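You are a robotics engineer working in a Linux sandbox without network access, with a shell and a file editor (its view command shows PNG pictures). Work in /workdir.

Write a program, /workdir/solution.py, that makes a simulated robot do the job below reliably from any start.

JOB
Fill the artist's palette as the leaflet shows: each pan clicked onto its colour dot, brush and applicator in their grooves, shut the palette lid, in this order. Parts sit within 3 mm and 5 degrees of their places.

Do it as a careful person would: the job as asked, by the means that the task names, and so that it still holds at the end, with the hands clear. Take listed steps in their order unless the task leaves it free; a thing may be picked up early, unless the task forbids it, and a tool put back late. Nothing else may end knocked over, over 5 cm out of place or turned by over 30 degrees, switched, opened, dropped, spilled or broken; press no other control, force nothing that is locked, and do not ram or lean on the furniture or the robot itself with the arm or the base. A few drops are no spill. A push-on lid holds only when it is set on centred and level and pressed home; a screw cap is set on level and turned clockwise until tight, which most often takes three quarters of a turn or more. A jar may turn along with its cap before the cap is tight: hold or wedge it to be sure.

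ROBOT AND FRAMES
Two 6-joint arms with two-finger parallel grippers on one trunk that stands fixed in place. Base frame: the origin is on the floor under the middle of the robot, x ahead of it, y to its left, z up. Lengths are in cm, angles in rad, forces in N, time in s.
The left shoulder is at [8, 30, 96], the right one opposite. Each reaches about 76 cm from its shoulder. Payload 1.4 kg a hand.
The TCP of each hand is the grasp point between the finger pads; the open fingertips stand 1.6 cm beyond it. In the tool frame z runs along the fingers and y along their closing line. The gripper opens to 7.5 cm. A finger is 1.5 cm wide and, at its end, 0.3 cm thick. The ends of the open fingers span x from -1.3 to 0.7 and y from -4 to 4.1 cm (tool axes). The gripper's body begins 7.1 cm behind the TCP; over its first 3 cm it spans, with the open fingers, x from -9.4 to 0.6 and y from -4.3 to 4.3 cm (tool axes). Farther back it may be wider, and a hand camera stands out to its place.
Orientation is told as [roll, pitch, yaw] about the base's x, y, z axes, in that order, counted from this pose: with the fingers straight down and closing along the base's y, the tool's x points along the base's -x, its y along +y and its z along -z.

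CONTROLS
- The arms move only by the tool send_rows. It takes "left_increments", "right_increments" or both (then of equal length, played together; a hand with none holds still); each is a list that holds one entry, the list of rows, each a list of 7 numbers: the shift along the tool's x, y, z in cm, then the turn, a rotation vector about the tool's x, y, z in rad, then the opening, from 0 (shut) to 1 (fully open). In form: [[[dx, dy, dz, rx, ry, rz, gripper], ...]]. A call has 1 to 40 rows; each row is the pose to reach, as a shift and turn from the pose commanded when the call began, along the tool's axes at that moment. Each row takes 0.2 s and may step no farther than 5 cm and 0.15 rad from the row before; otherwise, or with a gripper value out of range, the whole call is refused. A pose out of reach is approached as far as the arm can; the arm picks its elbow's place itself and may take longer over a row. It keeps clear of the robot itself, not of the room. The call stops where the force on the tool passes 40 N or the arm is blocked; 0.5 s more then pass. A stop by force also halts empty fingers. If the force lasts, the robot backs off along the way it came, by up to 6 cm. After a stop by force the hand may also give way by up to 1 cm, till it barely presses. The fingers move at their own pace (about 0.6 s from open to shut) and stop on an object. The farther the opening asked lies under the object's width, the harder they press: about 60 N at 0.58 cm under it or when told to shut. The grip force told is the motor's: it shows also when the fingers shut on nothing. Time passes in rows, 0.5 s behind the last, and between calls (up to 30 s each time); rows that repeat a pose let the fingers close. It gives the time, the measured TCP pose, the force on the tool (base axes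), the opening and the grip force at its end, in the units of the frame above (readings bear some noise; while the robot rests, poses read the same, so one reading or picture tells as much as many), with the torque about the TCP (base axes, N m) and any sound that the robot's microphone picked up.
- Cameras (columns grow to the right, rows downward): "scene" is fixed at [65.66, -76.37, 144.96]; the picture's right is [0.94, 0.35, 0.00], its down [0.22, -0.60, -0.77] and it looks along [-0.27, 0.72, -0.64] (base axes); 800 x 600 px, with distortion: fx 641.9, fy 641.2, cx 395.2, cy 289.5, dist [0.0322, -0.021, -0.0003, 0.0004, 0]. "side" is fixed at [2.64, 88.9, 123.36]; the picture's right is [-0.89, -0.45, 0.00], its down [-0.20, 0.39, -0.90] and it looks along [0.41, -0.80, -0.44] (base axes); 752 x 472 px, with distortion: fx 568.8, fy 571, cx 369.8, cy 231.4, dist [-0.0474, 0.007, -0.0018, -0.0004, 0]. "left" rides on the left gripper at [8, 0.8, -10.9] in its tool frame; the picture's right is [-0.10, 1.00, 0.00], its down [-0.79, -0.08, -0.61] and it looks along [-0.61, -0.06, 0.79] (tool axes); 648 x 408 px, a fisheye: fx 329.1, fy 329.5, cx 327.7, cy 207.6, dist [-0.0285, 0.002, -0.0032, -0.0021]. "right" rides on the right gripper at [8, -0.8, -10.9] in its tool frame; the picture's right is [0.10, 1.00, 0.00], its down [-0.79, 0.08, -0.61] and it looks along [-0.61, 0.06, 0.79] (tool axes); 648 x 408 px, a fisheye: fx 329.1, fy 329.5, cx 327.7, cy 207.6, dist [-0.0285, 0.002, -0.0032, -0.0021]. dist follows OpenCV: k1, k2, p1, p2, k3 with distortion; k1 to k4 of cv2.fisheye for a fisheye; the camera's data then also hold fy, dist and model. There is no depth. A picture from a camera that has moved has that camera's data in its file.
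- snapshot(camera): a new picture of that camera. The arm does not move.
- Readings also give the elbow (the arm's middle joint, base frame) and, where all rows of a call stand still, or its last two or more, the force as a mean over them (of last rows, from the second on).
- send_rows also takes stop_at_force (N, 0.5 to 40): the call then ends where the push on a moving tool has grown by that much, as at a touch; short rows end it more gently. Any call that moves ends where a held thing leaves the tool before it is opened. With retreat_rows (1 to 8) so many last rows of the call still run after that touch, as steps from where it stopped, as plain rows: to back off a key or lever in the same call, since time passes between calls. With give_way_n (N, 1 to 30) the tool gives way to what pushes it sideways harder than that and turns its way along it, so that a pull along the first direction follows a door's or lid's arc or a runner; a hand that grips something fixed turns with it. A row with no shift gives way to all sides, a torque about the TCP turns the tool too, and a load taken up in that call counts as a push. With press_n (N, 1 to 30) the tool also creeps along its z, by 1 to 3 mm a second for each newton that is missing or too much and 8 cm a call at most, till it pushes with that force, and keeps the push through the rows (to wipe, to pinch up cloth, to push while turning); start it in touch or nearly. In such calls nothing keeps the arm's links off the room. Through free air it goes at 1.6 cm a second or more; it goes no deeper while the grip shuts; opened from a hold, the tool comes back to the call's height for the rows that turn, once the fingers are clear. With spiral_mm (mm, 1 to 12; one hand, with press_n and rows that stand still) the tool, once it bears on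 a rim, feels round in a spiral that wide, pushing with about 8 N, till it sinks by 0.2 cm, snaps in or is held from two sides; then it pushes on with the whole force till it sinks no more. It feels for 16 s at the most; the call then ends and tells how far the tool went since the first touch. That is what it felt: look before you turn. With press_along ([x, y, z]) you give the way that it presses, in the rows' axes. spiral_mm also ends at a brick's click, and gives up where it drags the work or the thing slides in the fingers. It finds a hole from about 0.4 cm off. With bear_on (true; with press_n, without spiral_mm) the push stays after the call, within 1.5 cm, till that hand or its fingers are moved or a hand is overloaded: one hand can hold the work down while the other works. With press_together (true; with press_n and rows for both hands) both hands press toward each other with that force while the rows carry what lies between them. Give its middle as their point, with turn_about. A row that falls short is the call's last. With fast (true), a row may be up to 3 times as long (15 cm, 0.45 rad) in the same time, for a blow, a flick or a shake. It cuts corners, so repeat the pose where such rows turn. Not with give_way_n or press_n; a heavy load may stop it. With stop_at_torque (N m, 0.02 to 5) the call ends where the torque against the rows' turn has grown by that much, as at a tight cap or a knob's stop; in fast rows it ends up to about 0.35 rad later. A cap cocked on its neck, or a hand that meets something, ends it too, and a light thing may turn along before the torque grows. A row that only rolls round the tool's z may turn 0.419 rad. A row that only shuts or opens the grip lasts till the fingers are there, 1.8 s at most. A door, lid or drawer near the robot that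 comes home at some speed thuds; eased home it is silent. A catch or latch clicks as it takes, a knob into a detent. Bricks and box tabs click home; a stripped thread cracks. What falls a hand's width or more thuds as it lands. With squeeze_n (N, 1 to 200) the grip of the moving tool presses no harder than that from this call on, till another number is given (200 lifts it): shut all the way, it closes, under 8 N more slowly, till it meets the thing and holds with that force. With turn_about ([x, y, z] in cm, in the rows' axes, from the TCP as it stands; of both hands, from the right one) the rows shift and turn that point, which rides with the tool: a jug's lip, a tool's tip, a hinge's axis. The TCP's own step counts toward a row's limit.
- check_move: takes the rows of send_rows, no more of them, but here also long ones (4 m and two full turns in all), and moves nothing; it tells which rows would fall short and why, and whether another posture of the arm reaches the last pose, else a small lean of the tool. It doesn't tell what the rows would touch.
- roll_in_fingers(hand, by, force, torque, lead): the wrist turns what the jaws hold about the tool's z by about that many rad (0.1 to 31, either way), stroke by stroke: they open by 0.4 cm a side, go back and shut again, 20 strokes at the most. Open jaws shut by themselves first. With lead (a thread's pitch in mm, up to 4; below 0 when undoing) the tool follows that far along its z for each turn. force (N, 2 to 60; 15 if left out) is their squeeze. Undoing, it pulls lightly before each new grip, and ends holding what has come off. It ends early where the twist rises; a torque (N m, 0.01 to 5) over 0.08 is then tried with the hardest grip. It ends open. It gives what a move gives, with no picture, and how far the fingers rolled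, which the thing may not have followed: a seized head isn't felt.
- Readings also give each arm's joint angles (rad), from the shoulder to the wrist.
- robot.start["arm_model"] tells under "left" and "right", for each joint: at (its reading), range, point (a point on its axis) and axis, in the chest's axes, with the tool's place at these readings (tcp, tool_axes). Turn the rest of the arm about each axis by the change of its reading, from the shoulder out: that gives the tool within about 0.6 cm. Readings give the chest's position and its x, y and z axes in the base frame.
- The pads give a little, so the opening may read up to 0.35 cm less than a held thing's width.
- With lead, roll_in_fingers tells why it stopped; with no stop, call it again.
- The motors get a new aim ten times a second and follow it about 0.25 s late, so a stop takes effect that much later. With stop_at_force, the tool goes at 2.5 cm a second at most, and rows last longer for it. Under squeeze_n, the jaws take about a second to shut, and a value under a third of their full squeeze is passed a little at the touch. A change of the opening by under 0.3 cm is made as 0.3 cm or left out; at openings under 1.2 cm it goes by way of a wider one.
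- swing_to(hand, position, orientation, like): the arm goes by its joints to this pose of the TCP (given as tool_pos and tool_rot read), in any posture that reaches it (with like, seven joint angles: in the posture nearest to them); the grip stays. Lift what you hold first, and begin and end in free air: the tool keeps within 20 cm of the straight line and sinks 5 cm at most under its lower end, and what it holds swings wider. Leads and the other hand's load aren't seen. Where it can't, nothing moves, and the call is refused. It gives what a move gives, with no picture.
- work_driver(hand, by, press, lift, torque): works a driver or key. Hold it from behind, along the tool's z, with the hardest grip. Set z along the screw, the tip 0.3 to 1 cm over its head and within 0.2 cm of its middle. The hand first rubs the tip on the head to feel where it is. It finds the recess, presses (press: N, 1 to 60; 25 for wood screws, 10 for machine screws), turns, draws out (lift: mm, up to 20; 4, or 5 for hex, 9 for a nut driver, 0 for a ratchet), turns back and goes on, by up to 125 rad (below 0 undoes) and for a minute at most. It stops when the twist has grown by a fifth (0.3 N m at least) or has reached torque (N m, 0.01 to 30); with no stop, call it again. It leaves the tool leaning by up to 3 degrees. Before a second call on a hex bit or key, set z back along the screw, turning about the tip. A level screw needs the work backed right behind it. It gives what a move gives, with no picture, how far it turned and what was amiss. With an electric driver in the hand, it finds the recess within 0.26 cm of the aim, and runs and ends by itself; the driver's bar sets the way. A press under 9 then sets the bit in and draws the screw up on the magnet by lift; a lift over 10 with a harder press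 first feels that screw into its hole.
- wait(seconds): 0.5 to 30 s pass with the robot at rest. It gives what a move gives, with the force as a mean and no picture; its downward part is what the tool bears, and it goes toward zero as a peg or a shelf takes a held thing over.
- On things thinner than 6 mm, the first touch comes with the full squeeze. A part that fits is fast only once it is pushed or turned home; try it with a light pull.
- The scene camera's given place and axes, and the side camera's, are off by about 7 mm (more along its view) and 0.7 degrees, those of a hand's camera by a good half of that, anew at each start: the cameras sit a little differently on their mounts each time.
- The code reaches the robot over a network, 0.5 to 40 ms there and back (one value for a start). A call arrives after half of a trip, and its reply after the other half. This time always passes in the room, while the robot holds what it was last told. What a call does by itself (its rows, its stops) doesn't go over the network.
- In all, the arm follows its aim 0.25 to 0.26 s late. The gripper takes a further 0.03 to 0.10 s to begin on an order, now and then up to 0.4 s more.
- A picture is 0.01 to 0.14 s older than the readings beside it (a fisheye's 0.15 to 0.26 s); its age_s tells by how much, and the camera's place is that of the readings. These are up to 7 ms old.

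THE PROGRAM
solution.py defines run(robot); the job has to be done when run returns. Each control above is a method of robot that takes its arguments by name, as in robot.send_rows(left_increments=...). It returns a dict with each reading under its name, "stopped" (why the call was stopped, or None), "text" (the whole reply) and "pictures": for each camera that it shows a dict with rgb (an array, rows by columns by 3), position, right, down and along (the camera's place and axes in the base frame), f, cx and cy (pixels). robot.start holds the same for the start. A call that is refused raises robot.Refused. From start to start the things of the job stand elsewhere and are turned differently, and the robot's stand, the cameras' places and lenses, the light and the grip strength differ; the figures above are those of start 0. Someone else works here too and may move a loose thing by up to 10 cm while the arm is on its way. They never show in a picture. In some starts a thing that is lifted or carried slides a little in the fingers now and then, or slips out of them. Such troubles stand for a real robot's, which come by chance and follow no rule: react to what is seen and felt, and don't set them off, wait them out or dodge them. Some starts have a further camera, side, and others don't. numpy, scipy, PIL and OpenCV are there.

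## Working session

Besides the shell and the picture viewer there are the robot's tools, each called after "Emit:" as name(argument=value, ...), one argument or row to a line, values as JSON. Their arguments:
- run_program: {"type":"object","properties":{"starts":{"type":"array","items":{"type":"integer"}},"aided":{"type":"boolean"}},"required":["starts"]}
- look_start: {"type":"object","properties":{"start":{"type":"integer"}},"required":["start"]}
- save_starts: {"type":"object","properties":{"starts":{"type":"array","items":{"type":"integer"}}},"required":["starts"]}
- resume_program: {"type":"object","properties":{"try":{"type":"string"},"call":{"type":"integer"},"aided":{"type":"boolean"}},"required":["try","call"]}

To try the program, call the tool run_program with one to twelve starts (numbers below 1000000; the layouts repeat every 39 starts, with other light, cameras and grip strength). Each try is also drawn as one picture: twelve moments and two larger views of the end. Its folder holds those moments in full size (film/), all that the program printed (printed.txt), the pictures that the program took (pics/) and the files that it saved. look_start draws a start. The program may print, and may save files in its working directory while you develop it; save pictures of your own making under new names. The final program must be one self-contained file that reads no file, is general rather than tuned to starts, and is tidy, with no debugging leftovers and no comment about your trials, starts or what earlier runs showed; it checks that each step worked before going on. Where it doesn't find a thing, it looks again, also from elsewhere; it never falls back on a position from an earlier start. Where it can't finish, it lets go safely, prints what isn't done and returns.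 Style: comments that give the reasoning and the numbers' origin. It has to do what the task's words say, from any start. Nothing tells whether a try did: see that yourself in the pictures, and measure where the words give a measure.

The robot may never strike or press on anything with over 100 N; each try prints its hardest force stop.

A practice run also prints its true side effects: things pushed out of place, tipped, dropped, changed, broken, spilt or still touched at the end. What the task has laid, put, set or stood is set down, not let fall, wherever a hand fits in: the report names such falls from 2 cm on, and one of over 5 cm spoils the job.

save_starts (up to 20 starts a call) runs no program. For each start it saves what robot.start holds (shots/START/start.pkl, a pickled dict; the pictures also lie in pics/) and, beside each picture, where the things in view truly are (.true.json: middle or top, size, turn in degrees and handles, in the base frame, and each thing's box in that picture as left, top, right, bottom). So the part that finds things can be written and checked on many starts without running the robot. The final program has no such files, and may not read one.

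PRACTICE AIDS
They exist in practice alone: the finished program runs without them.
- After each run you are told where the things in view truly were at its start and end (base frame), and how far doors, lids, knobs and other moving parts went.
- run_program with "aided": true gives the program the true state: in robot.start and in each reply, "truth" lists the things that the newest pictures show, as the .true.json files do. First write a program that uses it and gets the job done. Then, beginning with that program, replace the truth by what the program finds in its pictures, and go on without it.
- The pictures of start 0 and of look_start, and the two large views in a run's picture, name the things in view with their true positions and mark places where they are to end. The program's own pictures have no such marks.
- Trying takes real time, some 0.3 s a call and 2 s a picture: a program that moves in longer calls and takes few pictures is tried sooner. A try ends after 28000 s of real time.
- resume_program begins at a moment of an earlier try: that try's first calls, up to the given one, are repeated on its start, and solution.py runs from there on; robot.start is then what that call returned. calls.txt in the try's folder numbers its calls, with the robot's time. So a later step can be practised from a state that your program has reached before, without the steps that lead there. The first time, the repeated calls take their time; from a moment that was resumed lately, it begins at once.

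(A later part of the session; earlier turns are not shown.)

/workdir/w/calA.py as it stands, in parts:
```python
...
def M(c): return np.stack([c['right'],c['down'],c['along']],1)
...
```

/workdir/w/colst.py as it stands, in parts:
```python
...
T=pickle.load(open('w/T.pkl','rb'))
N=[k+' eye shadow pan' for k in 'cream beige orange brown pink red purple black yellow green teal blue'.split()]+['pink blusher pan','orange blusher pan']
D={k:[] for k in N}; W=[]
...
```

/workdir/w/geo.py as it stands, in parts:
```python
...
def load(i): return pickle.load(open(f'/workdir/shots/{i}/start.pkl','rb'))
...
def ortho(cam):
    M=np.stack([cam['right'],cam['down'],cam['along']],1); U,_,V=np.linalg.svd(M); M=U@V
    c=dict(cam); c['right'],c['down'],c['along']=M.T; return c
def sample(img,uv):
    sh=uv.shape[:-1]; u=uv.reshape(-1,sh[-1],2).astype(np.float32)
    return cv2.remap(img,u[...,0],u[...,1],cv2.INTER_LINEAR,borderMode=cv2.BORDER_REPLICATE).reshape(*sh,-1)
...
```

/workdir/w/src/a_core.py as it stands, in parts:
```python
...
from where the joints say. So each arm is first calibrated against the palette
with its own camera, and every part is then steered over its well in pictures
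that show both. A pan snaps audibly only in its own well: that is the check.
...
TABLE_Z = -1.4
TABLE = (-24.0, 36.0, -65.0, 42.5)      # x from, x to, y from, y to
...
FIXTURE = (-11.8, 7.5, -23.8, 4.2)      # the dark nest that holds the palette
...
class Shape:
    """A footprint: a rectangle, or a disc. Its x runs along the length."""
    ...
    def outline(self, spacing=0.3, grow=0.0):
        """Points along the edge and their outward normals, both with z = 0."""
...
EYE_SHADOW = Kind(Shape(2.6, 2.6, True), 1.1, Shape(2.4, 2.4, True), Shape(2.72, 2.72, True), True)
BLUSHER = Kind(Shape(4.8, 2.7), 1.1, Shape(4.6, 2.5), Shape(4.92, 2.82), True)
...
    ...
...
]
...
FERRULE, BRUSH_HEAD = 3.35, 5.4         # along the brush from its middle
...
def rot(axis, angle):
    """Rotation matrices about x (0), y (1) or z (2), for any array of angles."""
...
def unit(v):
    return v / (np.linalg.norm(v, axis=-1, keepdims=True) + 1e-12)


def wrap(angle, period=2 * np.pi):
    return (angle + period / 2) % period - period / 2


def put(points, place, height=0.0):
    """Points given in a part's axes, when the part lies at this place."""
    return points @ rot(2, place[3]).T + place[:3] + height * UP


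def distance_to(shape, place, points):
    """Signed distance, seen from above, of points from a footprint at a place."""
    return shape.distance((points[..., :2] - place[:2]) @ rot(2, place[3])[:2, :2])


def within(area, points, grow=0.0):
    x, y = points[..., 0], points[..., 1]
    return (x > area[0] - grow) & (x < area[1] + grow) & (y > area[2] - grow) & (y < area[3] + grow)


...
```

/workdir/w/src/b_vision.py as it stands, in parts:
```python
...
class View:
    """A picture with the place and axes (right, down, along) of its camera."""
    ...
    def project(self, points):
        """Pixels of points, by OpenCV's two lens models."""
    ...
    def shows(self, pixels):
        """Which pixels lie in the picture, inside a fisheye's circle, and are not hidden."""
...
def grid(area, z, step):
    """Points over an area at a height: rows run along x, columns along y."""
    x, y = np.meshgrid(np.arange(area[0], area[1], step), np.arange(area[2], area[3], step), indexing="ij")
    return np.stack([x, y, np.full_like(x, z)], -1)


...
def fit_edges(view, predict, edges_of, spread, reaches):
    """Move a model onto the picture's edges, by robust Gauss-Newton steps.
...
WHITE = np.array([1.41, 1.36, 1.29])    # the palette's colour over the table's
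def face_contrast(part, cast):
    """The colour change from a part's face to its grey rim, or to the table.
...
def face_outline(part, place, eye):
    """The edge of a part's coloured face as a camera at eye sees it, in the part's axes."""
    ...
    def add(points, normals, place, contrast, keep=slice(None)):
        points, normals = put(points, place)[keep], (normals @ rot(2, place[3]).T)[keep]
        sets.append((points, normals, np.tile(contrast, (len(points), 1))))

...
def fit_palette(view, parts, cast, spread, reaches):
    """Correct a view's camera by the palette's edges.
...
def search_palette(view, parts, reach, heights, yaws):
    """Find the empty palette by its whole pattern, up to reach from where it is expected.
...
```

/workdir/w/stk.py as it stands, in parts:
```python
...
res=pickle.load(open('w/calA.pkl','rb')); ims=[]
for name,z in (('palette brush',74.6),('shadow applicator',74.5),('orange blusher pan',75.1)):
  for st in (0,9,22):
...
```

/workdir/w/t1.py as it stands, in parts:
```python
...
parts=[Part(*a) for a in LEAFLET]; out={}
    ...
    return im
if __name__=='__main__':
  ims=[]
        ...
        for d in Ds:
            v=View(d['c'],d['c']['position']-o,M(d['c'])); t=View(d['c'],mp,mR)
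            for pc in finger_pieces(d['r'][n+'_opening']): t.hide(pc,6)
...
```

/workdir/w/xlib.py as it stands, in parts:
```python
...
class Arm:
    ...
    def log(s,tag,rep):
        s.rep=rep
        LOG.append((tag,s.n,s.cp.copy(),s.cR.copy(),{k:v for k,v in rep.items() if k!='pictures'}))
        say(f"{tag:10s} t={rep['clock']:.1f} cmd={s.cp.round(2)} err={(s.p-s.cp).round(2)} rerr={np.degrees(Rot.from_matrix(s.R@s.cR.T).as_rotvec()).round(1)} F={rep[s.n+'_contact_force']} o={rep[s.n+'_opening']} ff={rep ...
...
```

```bash
cd /workdir/w/src; cat > c_detect.py <<'E'
def colour_cast(view):
    """A camera's colour cast, from the white between the palette's wells."""
    pixels = view.project(np.array([(x, y, 0) for x in (-6.3, -2.1, 2.1) for y in (-2.1, -6.3, -10.5, -15.0)]))
    colours = view.colours(pixels)[view.shows(pixels)]
    colours = colours[colours.max(1) < 250] if (colours.max(1) < 250).any() else colours    # glare clips
    cast = np.median(colours, 0) / WHITE if len(colours) else np.ones(3)
    return cast / cast.mean()


def tones(ratios):
    """Log brightness, red over green and green over blue: shade changes only the first."""
    logs = np.log(np.maximum(ratios, 0) + 0.08)
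    return np.stack([logs.mean(-1), logs[..., 0] - logs[..., 1], logs[..., 1] - logs[..., 2]], -1)


def mismatch(tone, part, brightness_spread):
    """How many standard deviations a tone lies from a part's own.

    Glare and the lid's pane wash a colour out to as little as half, but keep its hue.
    """
    own = tones(part.colour)
    strength = np.linalg.norm(own[1:])
    kept = np.clip(tone[..., 1:] @ own[1:] / strength ** 2, 0.45, 1.15)
    hue = np.linalg.norm(tone[..., 1:] - kept[..., None] * own[1:], axis=-1) / (0.035 + 0.04 * strength)
    return np.sqrt(hue ** 2 + ((1 - kept) / 0.3) ** 2 + ((tone[..., 0] - own[0]) / brightness_spread) ** 2)


def fit_part(view, part, place, cast, spread, reaches):
    """Refine a part's place on its face's edge; spread is for its x, y, z and yaw.

    Gives the place and the share of the whole outline that was found on it.
    """
    points, normals = face_outline(part, place, view.position)
    shown = view.shows(view.project(put(points, place)))
    if shown.sum() < 8:
        return place, 0.0
    contrasts = np.tile(face_contrast(part, cast), (shown.sum(), 1))
    x, _, _, good = fit_edges(view, lambda x: (view, put(points[shown], place + x)),
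                              lambda x: (normals[shown] @ rot(2, place[3] + x[3]).T, contrasts),
                              np.array(spread), reaches)
    return place + x, good.sum() / len(points)


@dataclass
class Sighting:
    kind: Kind
    place: np.ndarray
    tone: np.ndarray
    quality: float                      # about the pixels per cm that it was seen with


def sharpness(view, points):
    """Pixels per cm on the table at these points, in the foreshortened direction."""
    rays = view.position - points
    return view.picture["f"] * rays[..., 2] / np.sum(rays * rays, -1)


def ground_tone(view, part, place, cast, on_palette):
    """The tone of a part's face against the ground round it, and that ground's own tone."""
    inner = put(part.kind.face.outline(0.4, -0.45 * part.kind.face.width + 0.1)[0], place, part.kind.height)
    inner = np.concatenate([inner, put(part.kind.face.outline(0.4, -0.25 * part.kind.face.width)[0],
                                       place, part.kind.height)])
    ring = view.project(put(part.kind.body.outline(0.5, 1.4)[0], place))
    ground = view.colours(ring)[view.shows(ring)]
    if len(ground) < 6:
        return None, None
    # The darker half of the ring holds the part's own side and shadow.
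    ground = np.median(ground[ground.sum(1) >= np.median(ground.sum(1))], 0) / (WHITE if on_palette else 1)
    face = np.median(view.colours(view.project(inner)), 0)
    return tones(face / ground), tones(ground / cast / np.mean(ground / cast))


def brush_direction(view, place):
    """Of a black bar's two directions, the brush's place in that with the gold ferrule ahead."""
    for half_turns in (0, 1):
        handle = put(np.array([BRUSH.face.shift, 0, 0]), place)
        turned = np.r_[handle, place[3] + half_turns * np.pi]
        turned[:3] = put(np.array([-BRUSH.face.shift, 0, 0]), turned)
        spots = np.array([(FERRULE + dx, dy, 0.8) for dx in (-0.6, -0.2, 0.2, 0.6) for dy in (-0.3, 0, 0.3)])
        colours = view.colours(view.project(put(spots, turned)))
        if np.mean((colours[:, 0] + 5 > colours[:, 1]) & (colours[:, 1] > 1.25 * colours[:, 2] + 5)) > 0.3:
            return turned
    return None


def find_parts(view, parts, cast, area=TABLE, on_palette=False):
    """Everything in a view that has the shape, and roughly the colour, of one of these parts."""
    step, floor = 0.2, 0.0 if on_palette else TABLE_Z
    points = grid(np.add(area, [-3, 3, -3, 3]), floor + 1.0, step)
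    pixels = view.project(points)
    # Under 25 degrees or 3 pixels a cm a pan's face is too thin a sliver to tell.
    usable = view.shows(pixels) & (unit(view.position - points)[..., 2] > 0.33) & (sharpness(view, points) > 2.5)
    usable &= within(area, points) & within(TABLE, points) & (within(FIXTURE, points, 0.3) == on_palette)
    if usable.sum() < 200:
        return []
    image = cv2.GaussianBlur(view.colours(pixels) / cast, (0, 0), 0.8)
    grey = np.median(image[usable]) / (WHITE.mean() if on_palette else 1)
    tone = tones(image / grey).astype(np.float32)
    features = tone * np.float32([0.5, 1, 1])
    found = []
    # Larger shapes first, since a disc also fits into a blusher's end.
    for kind in (BRUSH, BLUSHER, APPLICATOR, EYE_SHADOW):
        own = [part for part in parts if part.kind is kind]
        if not own:
            continue
        seeds = usable & (np.min([mismatch(tone, part, 0.25) for part in own], 0) < 3.5)
        cells = np.argwhere(seeds[::2, ::2]) * 2
        cells = cells[::1 + len(cells) // 4000]
        if not len(cells):
            continue
        face = Shape(kind.face.length, kind.face.width, kind.face.round)
        inner = np.concatenate([face.outline(0.7, -0.35)[0], np.zeros((1, 3))])
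        outer = face.outline(0.7, 0.45 if kind.pan else 0.8)[0]
        yaws = np.zeros(1) if face.round else np.arange(0, np.pi, np.pi / (36 if kind is BRUSH else 18))
        scores = []
        for yaw in yaws:
            inside, outside = (sample(features, (cells[:, None] + (p @ rot(2, yaw).T)[:, :2] / step)[..., ::-1])
                               for p in (inner, outer))
            middle = inside.mean(1, keepdims=True)
            # Even inside, and different on most of the way round.
            scores.append(np.percentile(np.linalg.norm(outside - middle, axis=-1), 25, axis=1)
                          - 1.5 * np.linalg.norm(inside - middle, axis=-1).mean(1))
        scores, best_yaws = np.max(scores, 0), yaws[np.argmax(scores, 0)]
        centres = points[cells[:, 0], cells[:, 1]]
        for other in found:
            scores[distance_to(other.kind.body, other.place, centres) < 0.2] = 0
        for _ in range(len(own) + 6):
            i = scores.argmax()
            if scores[i] < 0.03:
                break
            place = np.array([*centres[i, :2], floor, best_yaws[i]])
            scores[distance_to(face, place, centres) < 0.5] = 0
            place[:3] = put(np.array([-kind.face.shift, 0, 0]), place)
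            sighting = confirm(view, own, place, tone[tuple(cells[i])], cast, on_palette)
            if sighting:
                found.append(sighting)
    return found


def confirm(view, parts, place, tone, cast, on_palette):
    """Test a hunch about a part: its outline must be there, and plain ground round it."""
    part = min(parts, key=lambda p: mismatch(tone, p, 0.25))
    if part.kind is BRUSH:
        place = brush_direction(view, place)
        if place is None:
            return None
    quality = sharpness(view, place[:3])
    wide = max(2.0, 0.04 * view.picture["f"] * 12 / np.linalg.norm(view.position - place[:3]))
    place, share = fit_part(view, part, place, cast, (0.5, 0.5, 0.03, 0.2), (wide, wide, 2, 2))
    tone, ground = ground_tone(view, part, place, cast, on_palette)
    if share < 0.55 or tone is None or np.linalg.norm(ground[1:]) > 0.13:
        return None
    if min(mismatch(tone, p, 0.15) for p in parts) > 4:
        return None
    return Sighting(part.kind, place, tone, quality * share)


def name_sightings(sightings, parts):
    """Give each part the sighting that matches its colour, no two the same. Gives {part: sighting}."""
    kept = []
    for sighting in sorted(sightings, key=lambda s: -s.quality):
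        if all(distance_to(k.kind.body, k.place, sighting.place) > 0.3 for k in kept):
            kept.append(sighting)
    refused = 4.5
    costs = np.full((len(parts), len(kept) + len(parts)), refused ** 2)
    for i, part in enumerate(parts):
        for j, sighting in enumerate(kept):
            match = mismatch(sighting.tone, part, 0.12) ** 2 + 8 / sighting.quality
            costs[i, j] = match if sighting.kind is part.kind else 1e3
    return {parts[i]: kept[j] for i, j in zip(*linear_sum_assignment(costs)) if costs[i, j] < refused ** 2}


E
cd /workdir; cat > w/t7.py <<'E'
from t1 import *
exec(open('w/src/c_detect.py').read())
from geo import load,ortho
T=pickle.load(open('w/T.pkl','rb'))
def tname(p): return {'brush':'palette brush','applicator':'shadow applicator'}.get(p.name,p.name.replace(' pan',' eye shadow pan').replace('blusher','blusher pan'))
def score(named,st,o):
    bad=[];E=[]
    for p,s in named.items():
        t=T[st].get(tname(p))
        if t is None: bad.append(f'[bb {s.place[:2].round(1)} {s.tone.round(2)}]') if VERB else 0; continue
        e=s.place[:2]+o[:2]-t['centre'][:2]; a=np.degrees(wrap(s.place[3]-np.radians(t['yaw']),2*np.pi if p.kind is BRUSH else np.pi))*(not p.kind.body.round)
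        if np.linalg.norm(e)>1.3 or abs(a)>8: bad.append(f'WRONG {p.name} {s.place[:2].round(1)} e{e.round(1)} a{a:.0f} q{s.quality:.1f}')
        else: E.append(np.linalg.norm(e))
    return bad,E
VERB=0
if __name__=='__main__':
  for st in map(int,sys.argv[1:]) if len(sys.argv)>1 else range(39):
    s=load(st); o=org(st); al=[]; txt=''
    for n in('scene','side'):
        c=ortho(s['pictures'][n]); v=View(c,c['position']-[45,15,75.4],M(c)); t0=time.time()
        v,sc=search_palette(v,parts,22,(0,),np.radians([0])); v2,x,C,sh=fit_palette(v,parts,np.ones(3),np.array([.5,.005]),(3,2,2))
        txt+=f' | {n} {sc:.2f} {sh:.2f}'
        if sc<.55: continue
        f=find_parts(v2,parts,colour_cast(v2)); al+=f; nm=name_sightings(f,parts); bad,E=score(nm,st,o)
        txt+=f' found {len(f)}/{len(nm)} emax {max(E,default=0):.1f} {" ".join(bad)}'
    nm=name_sightings(al,parts); bad,E=score(nm,st,o); print(st,txt,'|| miss',[p.name for p in parts if p not in nm],bad,flush=True)
E
cd w; time python t7.py
```

```text
0  | scene 0.61 0.90 found 10/9 emax 0.2 WRONG brown pan [1.2 8. ] e[ 0.3 40.7] a0 q2.0 WRONG black pan [16.5 -1.5] e[ 15.6 -11.1] a-0 q2.3 | side 0.72 0.83 found 6/6 emax 0.3  || miss ['cream pan', 'pink pan', 'purple pan', 'yellow pan', 'green pan', 'teal pan'] ['WRONG brown pan [16.5 -1.5] e[15.6 31.2] a0 q2.3']
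1  | scene 0.80 0.90 found 15/14 emax 0.3  | side 0.63 0.83 found 6/6 emax 0.2  || miss ['red pan', 'brush'] []
2  | scene 0.73 0.87 found 10/9 emax 0.2  | side 0.77 0.83 found 8/5 emax 0.2 WRONG brown pan [-15.4  35.4] e[-32.6  73.6] a-0 q3.2 WRONG black pan [-19.9  -8. ] e[ -5.6 -42. ] a-0 q1.9 || miss ['orange pan', 'yellow pan', 'teal pan', 'brush', 'applicator'] ['WRONG black pan [-19.9  -8. ] e[ -5.6 -42. ] a-0 q1.9']
3  | scene 0.85 0.89 found 8/8 emax 0.1  | side 0.80 0.75 found 7/5 emax 0.2 WRONG brown pan [ 8.6 17.4] e[10.6 60.8] a0 q1.6 || miss ['beige pan', 'orange pan', 'blue pan', 'brush'] ['WRONG brown pan [ 8.6 17.4] e[10.6 60.8] a0 q1.6']
4  | scene 0.87 0.90 found 10/10 emax 0.1 WRONG brown pan [-2.9 11.2] e[-18.2  37.8] a0 q2.5 | side 0.76 0.82 found 9/8 emax 0.1 WRONG brown pan [ 7.  20.5] e[-8.3 47. ] a0 q1.8 || miss ['beige pan', 'pink pan', 'purple pan', 'yellow pan'] ['WRONG brown pan [-2.9 11.2] e[-18.2  37.8] a0 q2.5']
5  | scene 0.70 0.89 found 9/9 emax 0.2  | side 0.70 0.76 found 9/6 emax 0.4 WRONG brown pan [-0.2 13.1] e[-13.1  58.5] a0 q2.0 || miss ['pink pan', 'red pan', 'blue pan'] []
6  | scene 0.79 0.87 found 7/7 emax 0.3  | side 0.79 0.72 found 0/0 emax 0.0  || miss ['cream pan', 'beige pan', 'orange pan', 'brown pan', 'pink pan', 'black pan', 'yellow pan', 'green pan', 'teal pan', 'brush'] []
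7  | scene 0.37 0.07 | side 0.69 0.87 found 9/9 emax 0.1  || miss ['orange pan', 'brown pan', 'red pan', 'black pan', 'green pan', 'blue pan', 'brush', 'applicator'] []
8  | scene 0.78 0.88 found 7/7 emax 0.1  | side 0.78 0.80 found 8/7 emax 0.1 WRONG brown pan [-19.5   4.2] e[-27.5  32.9] a0 q2.2 WRONG black pan [-20.   -5.8] e[-11.7 -18.8] a-0 q1.9 || miss ['teal pan', 'brush', 'applicator'] ['WRONG brown pan [-19.5   4.2] e[-27.5  32.9] a0 q2.2', 'WRONG black pan [-20.   -5.8] e[-11.7 -18.8] a-0 q1.9']
9  | scene 0.82 0.88 found 9/9 emax 1.0 WRONG brush [15.8  2.4] e[  9.9 -24.4] a-4 q2.9 | side 0.78 0.86 found 7/7 emax 0.3 WRONG brown pan [-12.9  11.7] e[-22.3  52.2] a-0 q2.4 || miss ['pink pan', 'purple pan', 'yellow pan', 'green pan', 'teal pan'] ['WRONG brown pan [-12.9  11.7] e[-22.3  52.2] a-0 q2.4']
10  | scene 0.87 0.89 found 9/9 emax 0.1  | side 0.78 0.79 found 5/5 emax 0.3 WRONG brown pan [ 5.8 18.1] e[ 2.5 60.3] a0 q1.8 || miss ['beige pan', 'pink pan', 'purple pan', 'yellow pan', 'green pan', 'blue pan'] ['WRONG brown pan [ 5.8 18.1] e[ 2.5 60.3] a0 q1.8']
11  | scene 0.85 0.90 found 7/7 emax 0.1  | side 0.68 0.47 found 0/0 emax 0.0  || miss ['cream pan', 'beige pan', 'brown pan', 'pink pan', 'red pan', 'black pan', 'yellow pan', 'green pan', 'teal pan', 'brush'] []
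12  | scene 0.81 0.88 found 8/8 emax 0.2  | side 0.74 0.81 found 6/6 emax 0.1 WRONG brown pan [8.9 8.7] e[ 6.4 58.4] a0 q1.7 || miss ['cream pan', 'pink pan', 'purple pan', 'yellow pan', 'green pan', 'brush'] []
13  | scene 0.84 0.89 found 10/10 emax 0.2  | side 0.74 0.76 found 4/4 emax 0.1 WRONG brown pan [-0.7 11.8] e[ 6.2 43.3] a-0 q1.7 || miss ['beige pan', 'orange pan', 'yellow pan', 'green pan', 'orange blusher', 'brush'] []
14  | scene 0.83 0.89 found 13/13 emax 0.2  | side 0.79 0.88 found 8/8 emax 0.1  || miss ['brush'] []
15  | scene 0.81 0.88 found 9/9 emax 0.2  | side 0.77 0.87 found 5/5 emax 0.2  || miss ['cream pan', 'beige pan', 'brown pan', 'yellow pan', 'blue pan', 'brush'] []
16  | scene 0.81 0.89 found 4/4 emax 0.3  | side 0.79 0.90 found 6/6 emax 0.2  || miss ['cream pan', 'beige pan', 'brown pan', 'pink pan', 'purple pan', 'yellow pan', 'teal pan', 'pink blusher', 'orange blusher', 'brush'] []
17  | scene 0.79 0.88 found 9/9 emax 0.3  | side 0.76 0.84 found 8/6 emax 0.1 WRONG brown pan [11.8 14.8] e[23.9 48.1] a-0 q2.1 || miss ['beige pan', 'purple pan', 'yellow pan', 'teal pan'] ['WRONG brown pan [11.8 14.8] e[23.9 48.1] a-0 q2.1']
18  | scene 0.67 0.89 found 11/10 emax 0.2  | side 0.75 0.86 found 8/8 emax 0.3 WRONG brown pan [-5.1 15.6] e[ 2.7 64.4] a-0 q2.3 || miss ['beige pan', 'pink pan', 'purple pan', 'teal pan', 'brown blusher'] ['WRONG brown pan [-5.1 15.6] e[ 2.7 64.4] a-0 q2.3']
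19  | scene 0.81 0.85 found 10/10 emax 0.3  | side 0.71 0.86 found 9/8 emax 0.2 WRONG brown pan [-19.   12.8] e[-13.2  63.2] a-0 q2.2 || miss ['purple pan', 'yellow pan', 'teal pan'] ['WRONG brown pan [-19.   12.8] e[-13.2  63.2] a-0 q2.2']
20  | scene 0.81 0.91 found 7/7 emax 0.1 WRONG black pan [ 8.7 13.5] e[16.7 -7.8] a0 q1.7 | side 0.60 0.62 found 10/9 emax 0.3 WRONG brown pan [-9.6 23.4] e[ 6.2 76.1] a-0 q2.0 WRONG yellow pan [ 2.4 14.3] e[-11.8  52.6] a-0 q1.5 || miss ['purple pan', 'brush', 'applicator'] ['WRONG yellow pan [ 2.4 14.3] e[-11.8  52.6] a-0 q1.5']
21  | scene 0.84 0.92 found 9/9 emax 0.7  | side 0.78 0.85 found 7/7 emax 0.4 WRONG brown pan [-6.1 18.2] e[-25.5  40.7] a0 q2.4 || miss ['cream pan', 'brown pan', 'pink pan', 'yellow pan', 'brown blusher'] []
22  | scene 0.81 0.87 found 7/7 emax 0.1  | side 0.76 0.83 found 6/6 emax 0.2 WRONG brown pan [ 8.9 10.2] e[27.2 46.4] a-0 q1.6 || miss ['cream pan', 'beige pan', 'pink pan', 'purple pan', 'yellow pan', 'brush', 'applicator'] ['WRONG brown pan [ 8.9 10.2] e[27.2 46.4] a-0 q1.6']
23  | scene 0.83 0.82 found 8/8 emax 0.2  | side 0.78 0.74 found 9/8 emax 0.2 WRONG brown pan [ 5.7 30.7] e[-3.4 79. ] a-0 q2.7 WRONG yellow pan [ 4.5 29.5] e[20.8 73.6] a0 q2.5 || miss ['beige pan', 'pink pan', 'teal pan', 'blue pan'] ['WRONG brown pan [ 5.7 30.7] e[-3.4 79. ] a-0 q2.7']
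24  | scene 0.75 0.88 found 11/11 emax 0.3  | side 0.71 0.83 found 7/7 emax 0.3  || miss ['beige pan', 'brown pan', 'purple pan', 'black pan'] []
25  | scene 0.86 0.91 found 8/8 emax 0.2  | side 0.39 0.21 || miss ['brown pan', 'pink pan', 'red pan', 'purple pan', 'yellow pan', 'teal pan', 'blue pan', 'brush', 'applicator'] []
26  | scene 0.87 0.89 found 14/14 emax 0.2  | side 0.69 0.71 found 1/1 emax 0.0 WRONG black pan [-12.5  38. ] e[-8.4 26.1] a0 q1.8 || miss ['red pan', 'purple pan', 'yellow pan'] []
27  | scene 0.87 0.89 found 8/8 emax 0.2  | side 0.78 0.67 found 8/7 emax 0.3 WRONG brown pan [ 4.8 10.6] e[23.4 31.8] a0 q1.9 || miss ['beige pan', 'pink pan', 'purple pan', 'yellow pan', 'green pan', 'brush'] ['WRONG brown pan [ 4.8 10.6] e[23.4 31.8] a0 q1.9']
28  | scene 0.79 0.85 found 11/10 emax 0.3 WRONG brown pan [-22.   27.1] e[-20.8  68.3] a-0 q2.0 | side 0.74 0.68 found 0/0 emax 0.0  || miss ['cream pan', 'red pan', 'purple pan', 'yellow pan', 'green pan', 'brush', 'applicator'] ['WRONG brown pan [-22.   27.1] e[-20.8  68.3] a-0 q2.0']
29  | scene 0.79 0.94 found 13/13 emax 0.1  | side 0.75 0.66 found 8/5 emax 0.3 WRONG brown pan [-9.6 16. ] e[-10.4  54.4] a-0 q2.1 || miss ['orange pan', 'purple pan'] []
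30  | scene 0.74 0.87 found 5/5 emax 0.3  | side 0.65 0.87 found 7/5 emax 0.2 WRONG brown pan [-2.3 10.8] e[ 0.6 47. ] a-0 q2.1 || miss ['beige pan', 'pink pan', 'red pan', 'yellow pan', 'teal pan', 'blue pan', 'pink blusher', 'orange blusher', 'brush'] []
31  | scene 0.78 0.87 found 10/10 emax 0.2  | side 0.58 0.73 found 6/5 emax 0.2 WRONG brown pan [ 26.  -36.8] e[ 42.7 -19.6] a0 q2.2 || miss ['beige pan', 'yellow pan', 'green pan', 'blue pan', 'brush'] ['WRONG brown pan [ 26.  -36.8] e[ 42.7 -19.6] a0 q2.2']
32  | scene 0.87 0.89 found 10/10 emax 0.1  | side 0.79 0.84 found 7/7 emax 0.1 WRONG brown pan [ 8.1 11.3] e[-5.7 35.1] a0 q1.8 || miss ['beige pan', 'yellow pan', 'teal pan', 'brush'] ['WRONG brown pan [ 8.1 11.3] e[-5.7 35.1] a0 q1.8']
33  | scene 0.71 0.87 found 11/10 emax 0.2  | side 0.79 0.88 found 6/5 emax 0.1  || miss ['cream pan', 'beige pan', 'brown pan', 'pink pan', 'purple pan'] []
34  | scene 0.86 0.88 found 10/10 emax 0.2  | side 0.78 0.70 found 3/3 emax 0.2 WRONG brown pan [-6.2 28.6] e[-10.4  84.3] a-0 q1.9 || miss ['beige pan', 'pink pan', 'purple pan', 'green pan', 'teal pan'] ['WRONG black pan [-6.2 28.6] e[-16.   19.1] a0 q1.9']
35  | scene 0.81 0.87 found 11/11 emax 0.2  | side 0.74 0.88 found 7/7 emax 0.2  || miss ['brown pan', 'purple pan', 'yellow pan', 'teal pan', 'brush'] []
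36  | scene 0.81 0.89 found 13/13 emax 0.2  | side 0.71 0.81 found 10/9 emax 0.2 WRONG brown pan [-17.8  -2.8] e[ 2.8 27.2] a0 q2.0 WRONG black pan [-10.2 -54.8] e[ -7.3 -68.7] a-0 q3.4 || miss ['orange pan', 'brush'] ['WRONG black pan [-10.2 -54.8] e[ -7.3 -68.7] a-0 q3.4']
37  | scene 0.82 0.89 found 6/6 emax 0.1 WRONG brown pan [-13.3  32.7] e[ 0.4 68.2] a0 q1.8 | side 0.70 0.75 found 8/8 emax 0.4 WRONG black pan [-14.1 -31.3] e[ -0.3 -64.9] a-0 q1.7 WRONG brush [ 30.8 -64.4] e[ 31.7 -85.8] a27 q1.9 || miss ['cream pan', 'orange pan', 'red pan', 'purple pan', 'yellow pan', 'green pan', 'teal pan', 'blue pan', 'applicator'] ['WRONG black pan [-14.1 -31.3] e[ -0.3 -64.9] a-0 q1.7', 'WRONG brush [ 30.8 -64.4] e[ 31.7 -85.8] a27 q1.9']
38  | scene 0.67 0.85 found 10/10 emax 0.2  | side 0.57 0.83 found 7/7 emax 0.2 WRONG brown pan [-0.4 17.7] e[ 5.4 68.7] a0 q2.3 WRONG black pan [-10.8   5.9] e[-11.3  -9.6] a-0 q1.7 || miss ['beige pan', 'purple pan', 'yellow pan', 'teal pan', 'brush'] []
real	1m8.126s
user	1m7.263s
sys	0m1.346s
```

```bash
cd /workdir; ls; ls w w/src; wc -l w/src/*; cat w/src/a_core.py
```

```text
pics
runs
shots
solution.py
start0
w
w:
T.pkl
ba.py
ba0.pkl
c0.png
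c1.png
calA.pkl
calA.py
calB.py
colst.py
dead.py
far.py
fing.py
fk0.py
geo.py
gr.py
kin0.py
lay.py
lid2.py
lid3.py
lidm.py
m.png
m0.png
m1.png
mont.py
org.py
pal.py
palpos.pkl
rim.py
src
stat.py
stk.py
t1.pkl
t1.py
t2.py
t3.py
t4.py
t5.py
t6.py
t7.py
x1.py
x2.py
x3.py
x4.py
x5.py
x6.py
x7.py
x8.py
xlib.py

w/src:
a_core.py
b_vision.py
c_detect.py
  218 w/src/a_core.py
  264 w/src/b_vision.py
  172 w/src/c_detect.py
  654 total
"""Fill the artist's palette as its leaflet shows, then shut the lid.

The wells leave 0.6 mm of room round a pan, while the fingertips lie up to 2 cm
from where the joints say. So each arm is first calibrated against the palette
with its own camera, and every part is then steered over its well in pictures
that show both. A pan snaps audibly only in its own well: that is the check.

Lengths are in cm, angles in rad. Places are in the palette's frame: the origin
is the middle of the pink well on the top face, x points from the grooves to the
hinge, y to the left, z up. Sizes of the things and of the hand were measured in
the cameras' pictures unless another source is named.
"""
from dataclasses import dataclass

import cv2
import numpy as np
from scipy.optimize import least_squares, linear_sum_assignment
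from scipy.spatial.transform import Rotation

UP = np.array([0.0, 0.0, 1.0])


class Setback(Exception):
    """A step did not work; the message says what was seen or felt."""


# ------------------------------------------------------------------ the things

TABLE_Z = -1.4
TABLE = (-24.0, 36.0, -65.0, 42.5)      # x from, x to, y from, y to
PLATE = (-10.55, 7.05, -22.3, 2.73)     # the palette's white top face
FIXTURE = (-11.8, 7.5, -23.8, 4.2)      # the dark nest that holds the palette
WELL_DEPTH = 0.5
DOT_RADIUS, DOT_Z = 0.62, -0.455
HINGE_X, LID_LENGTH, LID_THICKNESS = 7.3, 17.85, 1.0
LID_OPEN = np.radians(130)              # where the open lid rests on its stop


@dataclass(frozen=True)
class Shape:
    """A footprint: a rectangle, or a disc. Its x runs along the length."""
    length: float
    width: float
    round: bool = False
    shift: float = 0.0                  # of its middle along x

    def distance(self, xy):
        """Signed distance of points, given in the shape's axes, from its edge."""
        x, y = xy[..., 0] - self.shift, xy[..., 1]
        if self.round:
            return np.hypot(x, y) - self.width / 2
        dx, dy = np.abs(x) - self.length / 2, np.abs(y) - self.width / 2
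        outside = np.hypot(np.maximum(dx, 0), np.maximum(dy, 0))
        return outside + np.minimum(np.maximum(dx, dy), 0)

    def outline(self, spacing=0.3, grow=0.0):
        """Points along the edge and their outward normals, both with z = 0."""
        a, b = self.length / 2 + grow, self.width / 2 + grow
        if self.round:
            t = np.linspace(0, 2 * np.pi, max(8, int(2 * np.pi * b / spacing)), endpoint=False)
            normals = np.stack([np.cos(t), np.sin(t), 0 * t], 1)
            return normals * b, normals
        points, normals = [], []
        for (nx, ny), out, half in (((1, 0), a, b), ((-1, 0), a, b), ((0, 1), b, a), ((0, -1), b, a)):
            count = max(3, int(2 * half / spacing))
            for t in np.linspace(-half, half, count + 2)[1:-1]:
                points.append((self.shift + nx * out - ny * t, ny * out + nx * t, 0))
                normals.append((nx, ny, 0))
        return np.array(points, float), np.array(normals, float)


@dataclass(frozen=True)
class Kind:
    body: Shape
    height: float
    face: Shape                         # the evenly coloured area that is tracked
    well: Shape
    pan: bool                           # has a metal rim, a colour dot and a snap


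EYE_SHADOW = Kind(Shape(2.6, 2.6, True), 1.1, Shape(2.4, 2.4, True), Shape(2.72, 2.72, True), True)
BLUSHER = Kind(Shape(4.8, 2.7), 1.1, Shape(4.6, 2.5), Shape(4.92, 2.82), True)
BRUSH = Kind(Shape(13.0, 1.2), 1.2, Shape(8.7, 1.2, shift=-2.15), Shape(13.3, 1.36), False)
APPLICATOR = Kind(Shape(7.0, 1.1), 0.95, Shape(4.0, 0.9), Shape(7.3, 1.26), False)

# The leaflet's order, each with its well's middle and its colour as red, green
# and blue over those of the grey table, which cancels light and colour cast.
LEAFLET = [
    ("cream pan", EYE_SHADOW, (4.2, 0.0), (1.34, 1.23, 1.06)),
    ("beige pan", EYE_SHADOW, (4.2, -4.2), (1.18, 0.96, 0.75)),
    ("orange pan", EYE_SHADOW, (4.2, -8.4), (1.20, 0.68, 0.39)),
    ("brown pan", EYE_SHADOW, (4.2, -12.6), (0.60, 0.44, 0.37)),
    ("pink pan", EYE_SHADOW, (0.0, 0.0), (1.30, 0.89, 0.98)),
    ("red pan", EYE_SHADOW, (0.0, -4.2), (0.97, 0.36, 0.38)),
    ("purple pan", EYE_SHADOW, (0.0, -8.4), (0.66, 0.46, 0.72)),
    ("black pan", EYE_SHADOW, (0.0, -12.6), (0.34, 0.32, 0.31)),
    ("yellow pan", EYE_SHADOW, (-4.2, 0.0), (1.31, 1.11, 0.46)),
    ("green pan", EYE_SHADOW, (-4.2, -4.2), (0.56, 0.75, 0.42)),
    ("teal pan", EYE_SHADOW, (-4.2, -8.4), (0.39, 0.82, 0.79)),
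    ("blue pan", EYE_SHADOW, (-4.2, -12.6), (0.41, 0.52, 0.87)),
    ("pink blusher", BLUSHER, (4.2, -18.5), (1.42, 0.95, 1.01)),
    ("orange blusher", BLUSHER, (0.0, -18.5), (1.40, 0.85, 0.58)),
    ("brown blusher", BLUSHER, (-4.2, -18.5), (0.88, 0.56, 0.42)),
    ("brush", BRUSH, (-8.19, -5.3), (0.27, 0.26, 0.25)),
    ("applicator", APPLICATOR, (-8.19, -17.5), (1.00, 0.42, 0.60)),
]
HOME_YAW = -np.pi / 2                   # long parts lie along y, the brush's head to the right
FERRULE, BRUSH_HEAD = 3.35, 5.4         # along the brush from its middle


class Part:
    """One thing of the job. A place is x, y, the z of its underside, and yaw."""

    def __init__(self, name, kind, well, colour):
        self.name, self.kind, self.colour = name, kind, np.array(colour)
        self.home = np.array([*well, -WELL_DEPTH, HOME_YAW])
        self.place = None               # where it was last seen
        self.done = False


# -------------------------------------------------------------------- geometry

def rot(axis, angle):
    """Rotation matrices about x (0), y (1) or z (2), for any array of angles."""
    angle = np.asarray(angle, float)
    i, j = (axis + 1) % 3, (axis + 2) % 3
    m = np.zeros(angle.shape + (3, 3))
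    m[..., axis, axis] = 1
    m[..., i, i] = m[..., j, j] = np.cos(angle)
    m[..., j, i], m[..., i, j] = np.sin(angle), -np.sin(angle)
    return m


def turn_matrix(vector):
    return Rotation.from_rotvec(vector).as_matrix()


def turn_vector(matrix):
    return Rotation.from_matrix(matrix).as_rotvec()


def unit(v):
    return v / (np.linalg.norm(v, axis=-1, keepdims=True) + 1e-12)


def wrap(angle, period=2 * np.pi):
    return (angle + period / 2) % period - period / 2


def put(points, place, height=0.0):
    """Points given in a part's axes, when the part lies at this place."""
    return points @ rot(2, place[3]).T + place[:3] + height * UP


def distance_to(shape, place, points):
    """Signed distance, seen from above, of points from a footprint at a place."""
    return shape.distance((points[..., :2] - place[:2]) @ rot(2, place[3])[:2, :2])


def within(area, points, grow=0.0):
    x, y = points[..., 0], points[..., 1]
    return (x > area[0] - grow) & (x < area[1] + grow) & (y > area[2] - grow) & (y < area[3] + grow)


# The links, from robot.start["arm_model"]: a base joint about z, three joints
# that pitch in one plane, then a joint across the hand and the roll about it.
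BASES = {"left": np.array([6.0, 30.0, 96.0]), "right": np.array([6.0, -30.0, 96.0])}
SHOULDER, UPPER_ARM, FOREARM, FOREARM_BEND, WRIST_LINK = 2.0, 26.4, 25.22, 0.24, 7.4
WRIST = np.array([-4.4, 0.0, -16.63])   # where the last two axes cross, in tool axes
# The elbow's own stop is nearer to straight, but the arm trails its command
# by centimetres once that joint is under 0.55 rad.
JOINT_LOW = np.array([-2.5, -1.5, 0.55, -1.536, -1.536, -2.059])
JOINT_HIGH = np.array([2.5, 2.05, 3.05, 1.536, 1.536, 2.059])
FINGERS_DOWN = np.diag([-1.0, 1.0, -1.0])


def link_pitches(q):
    """Angles from the vertical of the upper arm, the forearm and the wrist link."""
    return q[..., 1], q[..., 1] + q[..., 2] - FOREARM_BEND, q[..., 1] + q[..., 2] + q[..., 3]


def forward(q):
    """The TCP's place from the arm's base, and the tool's axes, for joint angles."""
    a, b, c = link_pitches(q)
    out = SHOULDER + UPPER_ARM * np.sin(a) + FOREARM * np.sin(b) + WRIST_LINK * np.sin(c)
    up = UPPER_ARM * np.cos(a) + FOREARM * np.cos(b) + WRIST_LINK * np.cos(c)
    axes = rot(2, q[..., 0]) @ rot(1, c) @ rot(0, q[..., 4]) @ rot(2, q[..., 5])
    wrist = np.stack([out * np.cos(q[..., 0]), out * np.sin(q[..., 0]), up], -1)
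    return wrist - axes @ WRIST, axes


def inverse(tcp, axes):
    """Joint angles, elbow up. Beyond reach the elbow comes out under its limit."""
    wrist = tcp + axes @ WRIST
    heading = np.arctan2(wrist[..., 1], wrist[..., 0])
    m = rot(2, -heading) @ axes
    pitch = np.arctan2(m[..., 0, 2], m[..., 2, 2]) % (2 * np.pi)
    across = -np.arcsin(np.clip(m[..., 1, 2], -1, 1))
    roll = np.arctan2(m[..., 1, 0], m[..., 1, 1])
    out = np.hypot(wrist[..., 0], wrist[..., 1]) - SHOULDER - WRIST_LINK * np.sin(pitch)
    up = wrist[..., 2] - WRIST_LINK * np.cos(pitch)
    cosine = (out ** 2 + up ** 2 - UPPER_ARM ** 2 - FOREARM ** 2) / (2 * UPPER_ARM * FOREARM)
    bend = np.arccos(np.clip(cosine, -1, 1))
    shoulder = np.arctan2(out, up) - np.arctan2(FOREARM * np.sin(bend), UPPER_ARM + FOREARM * np.cos(bend))
    elbow = bend + FOREARM_BEND
    return np.stack([heading, shoulder, elbow, pitch - shoulder - elbow, across, roll], -1)


def finger_pieces(opening):
    """Corners of convex pieces that make up the two fingers, in tool axes."""
    # Cross sections from the tip back: z, x of the slanted edge, thickness.
    # The straight edge, on the camera's side, lies at x = 0.65.
    sections = [(1.6, -0.5, 0.3), (-1.2, -3.6, 1.0), (-2.9, -5.5, 1.8), (-5.0, -9.6, 2.7), (-6.5, -9.6, 2.9)]
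    rings = [[(0.65, 0, z), (0.65, thick, z), (x, 0.3, z), (x, 0, z)] for z, x, thick in sections]
    pieces = np.array([a + b for a, b in zip(rings, rings[1:])]) + [0, opening / 2, 0]
    return np.concatenate([pieces, pieces * [1, -1, 1]])
```

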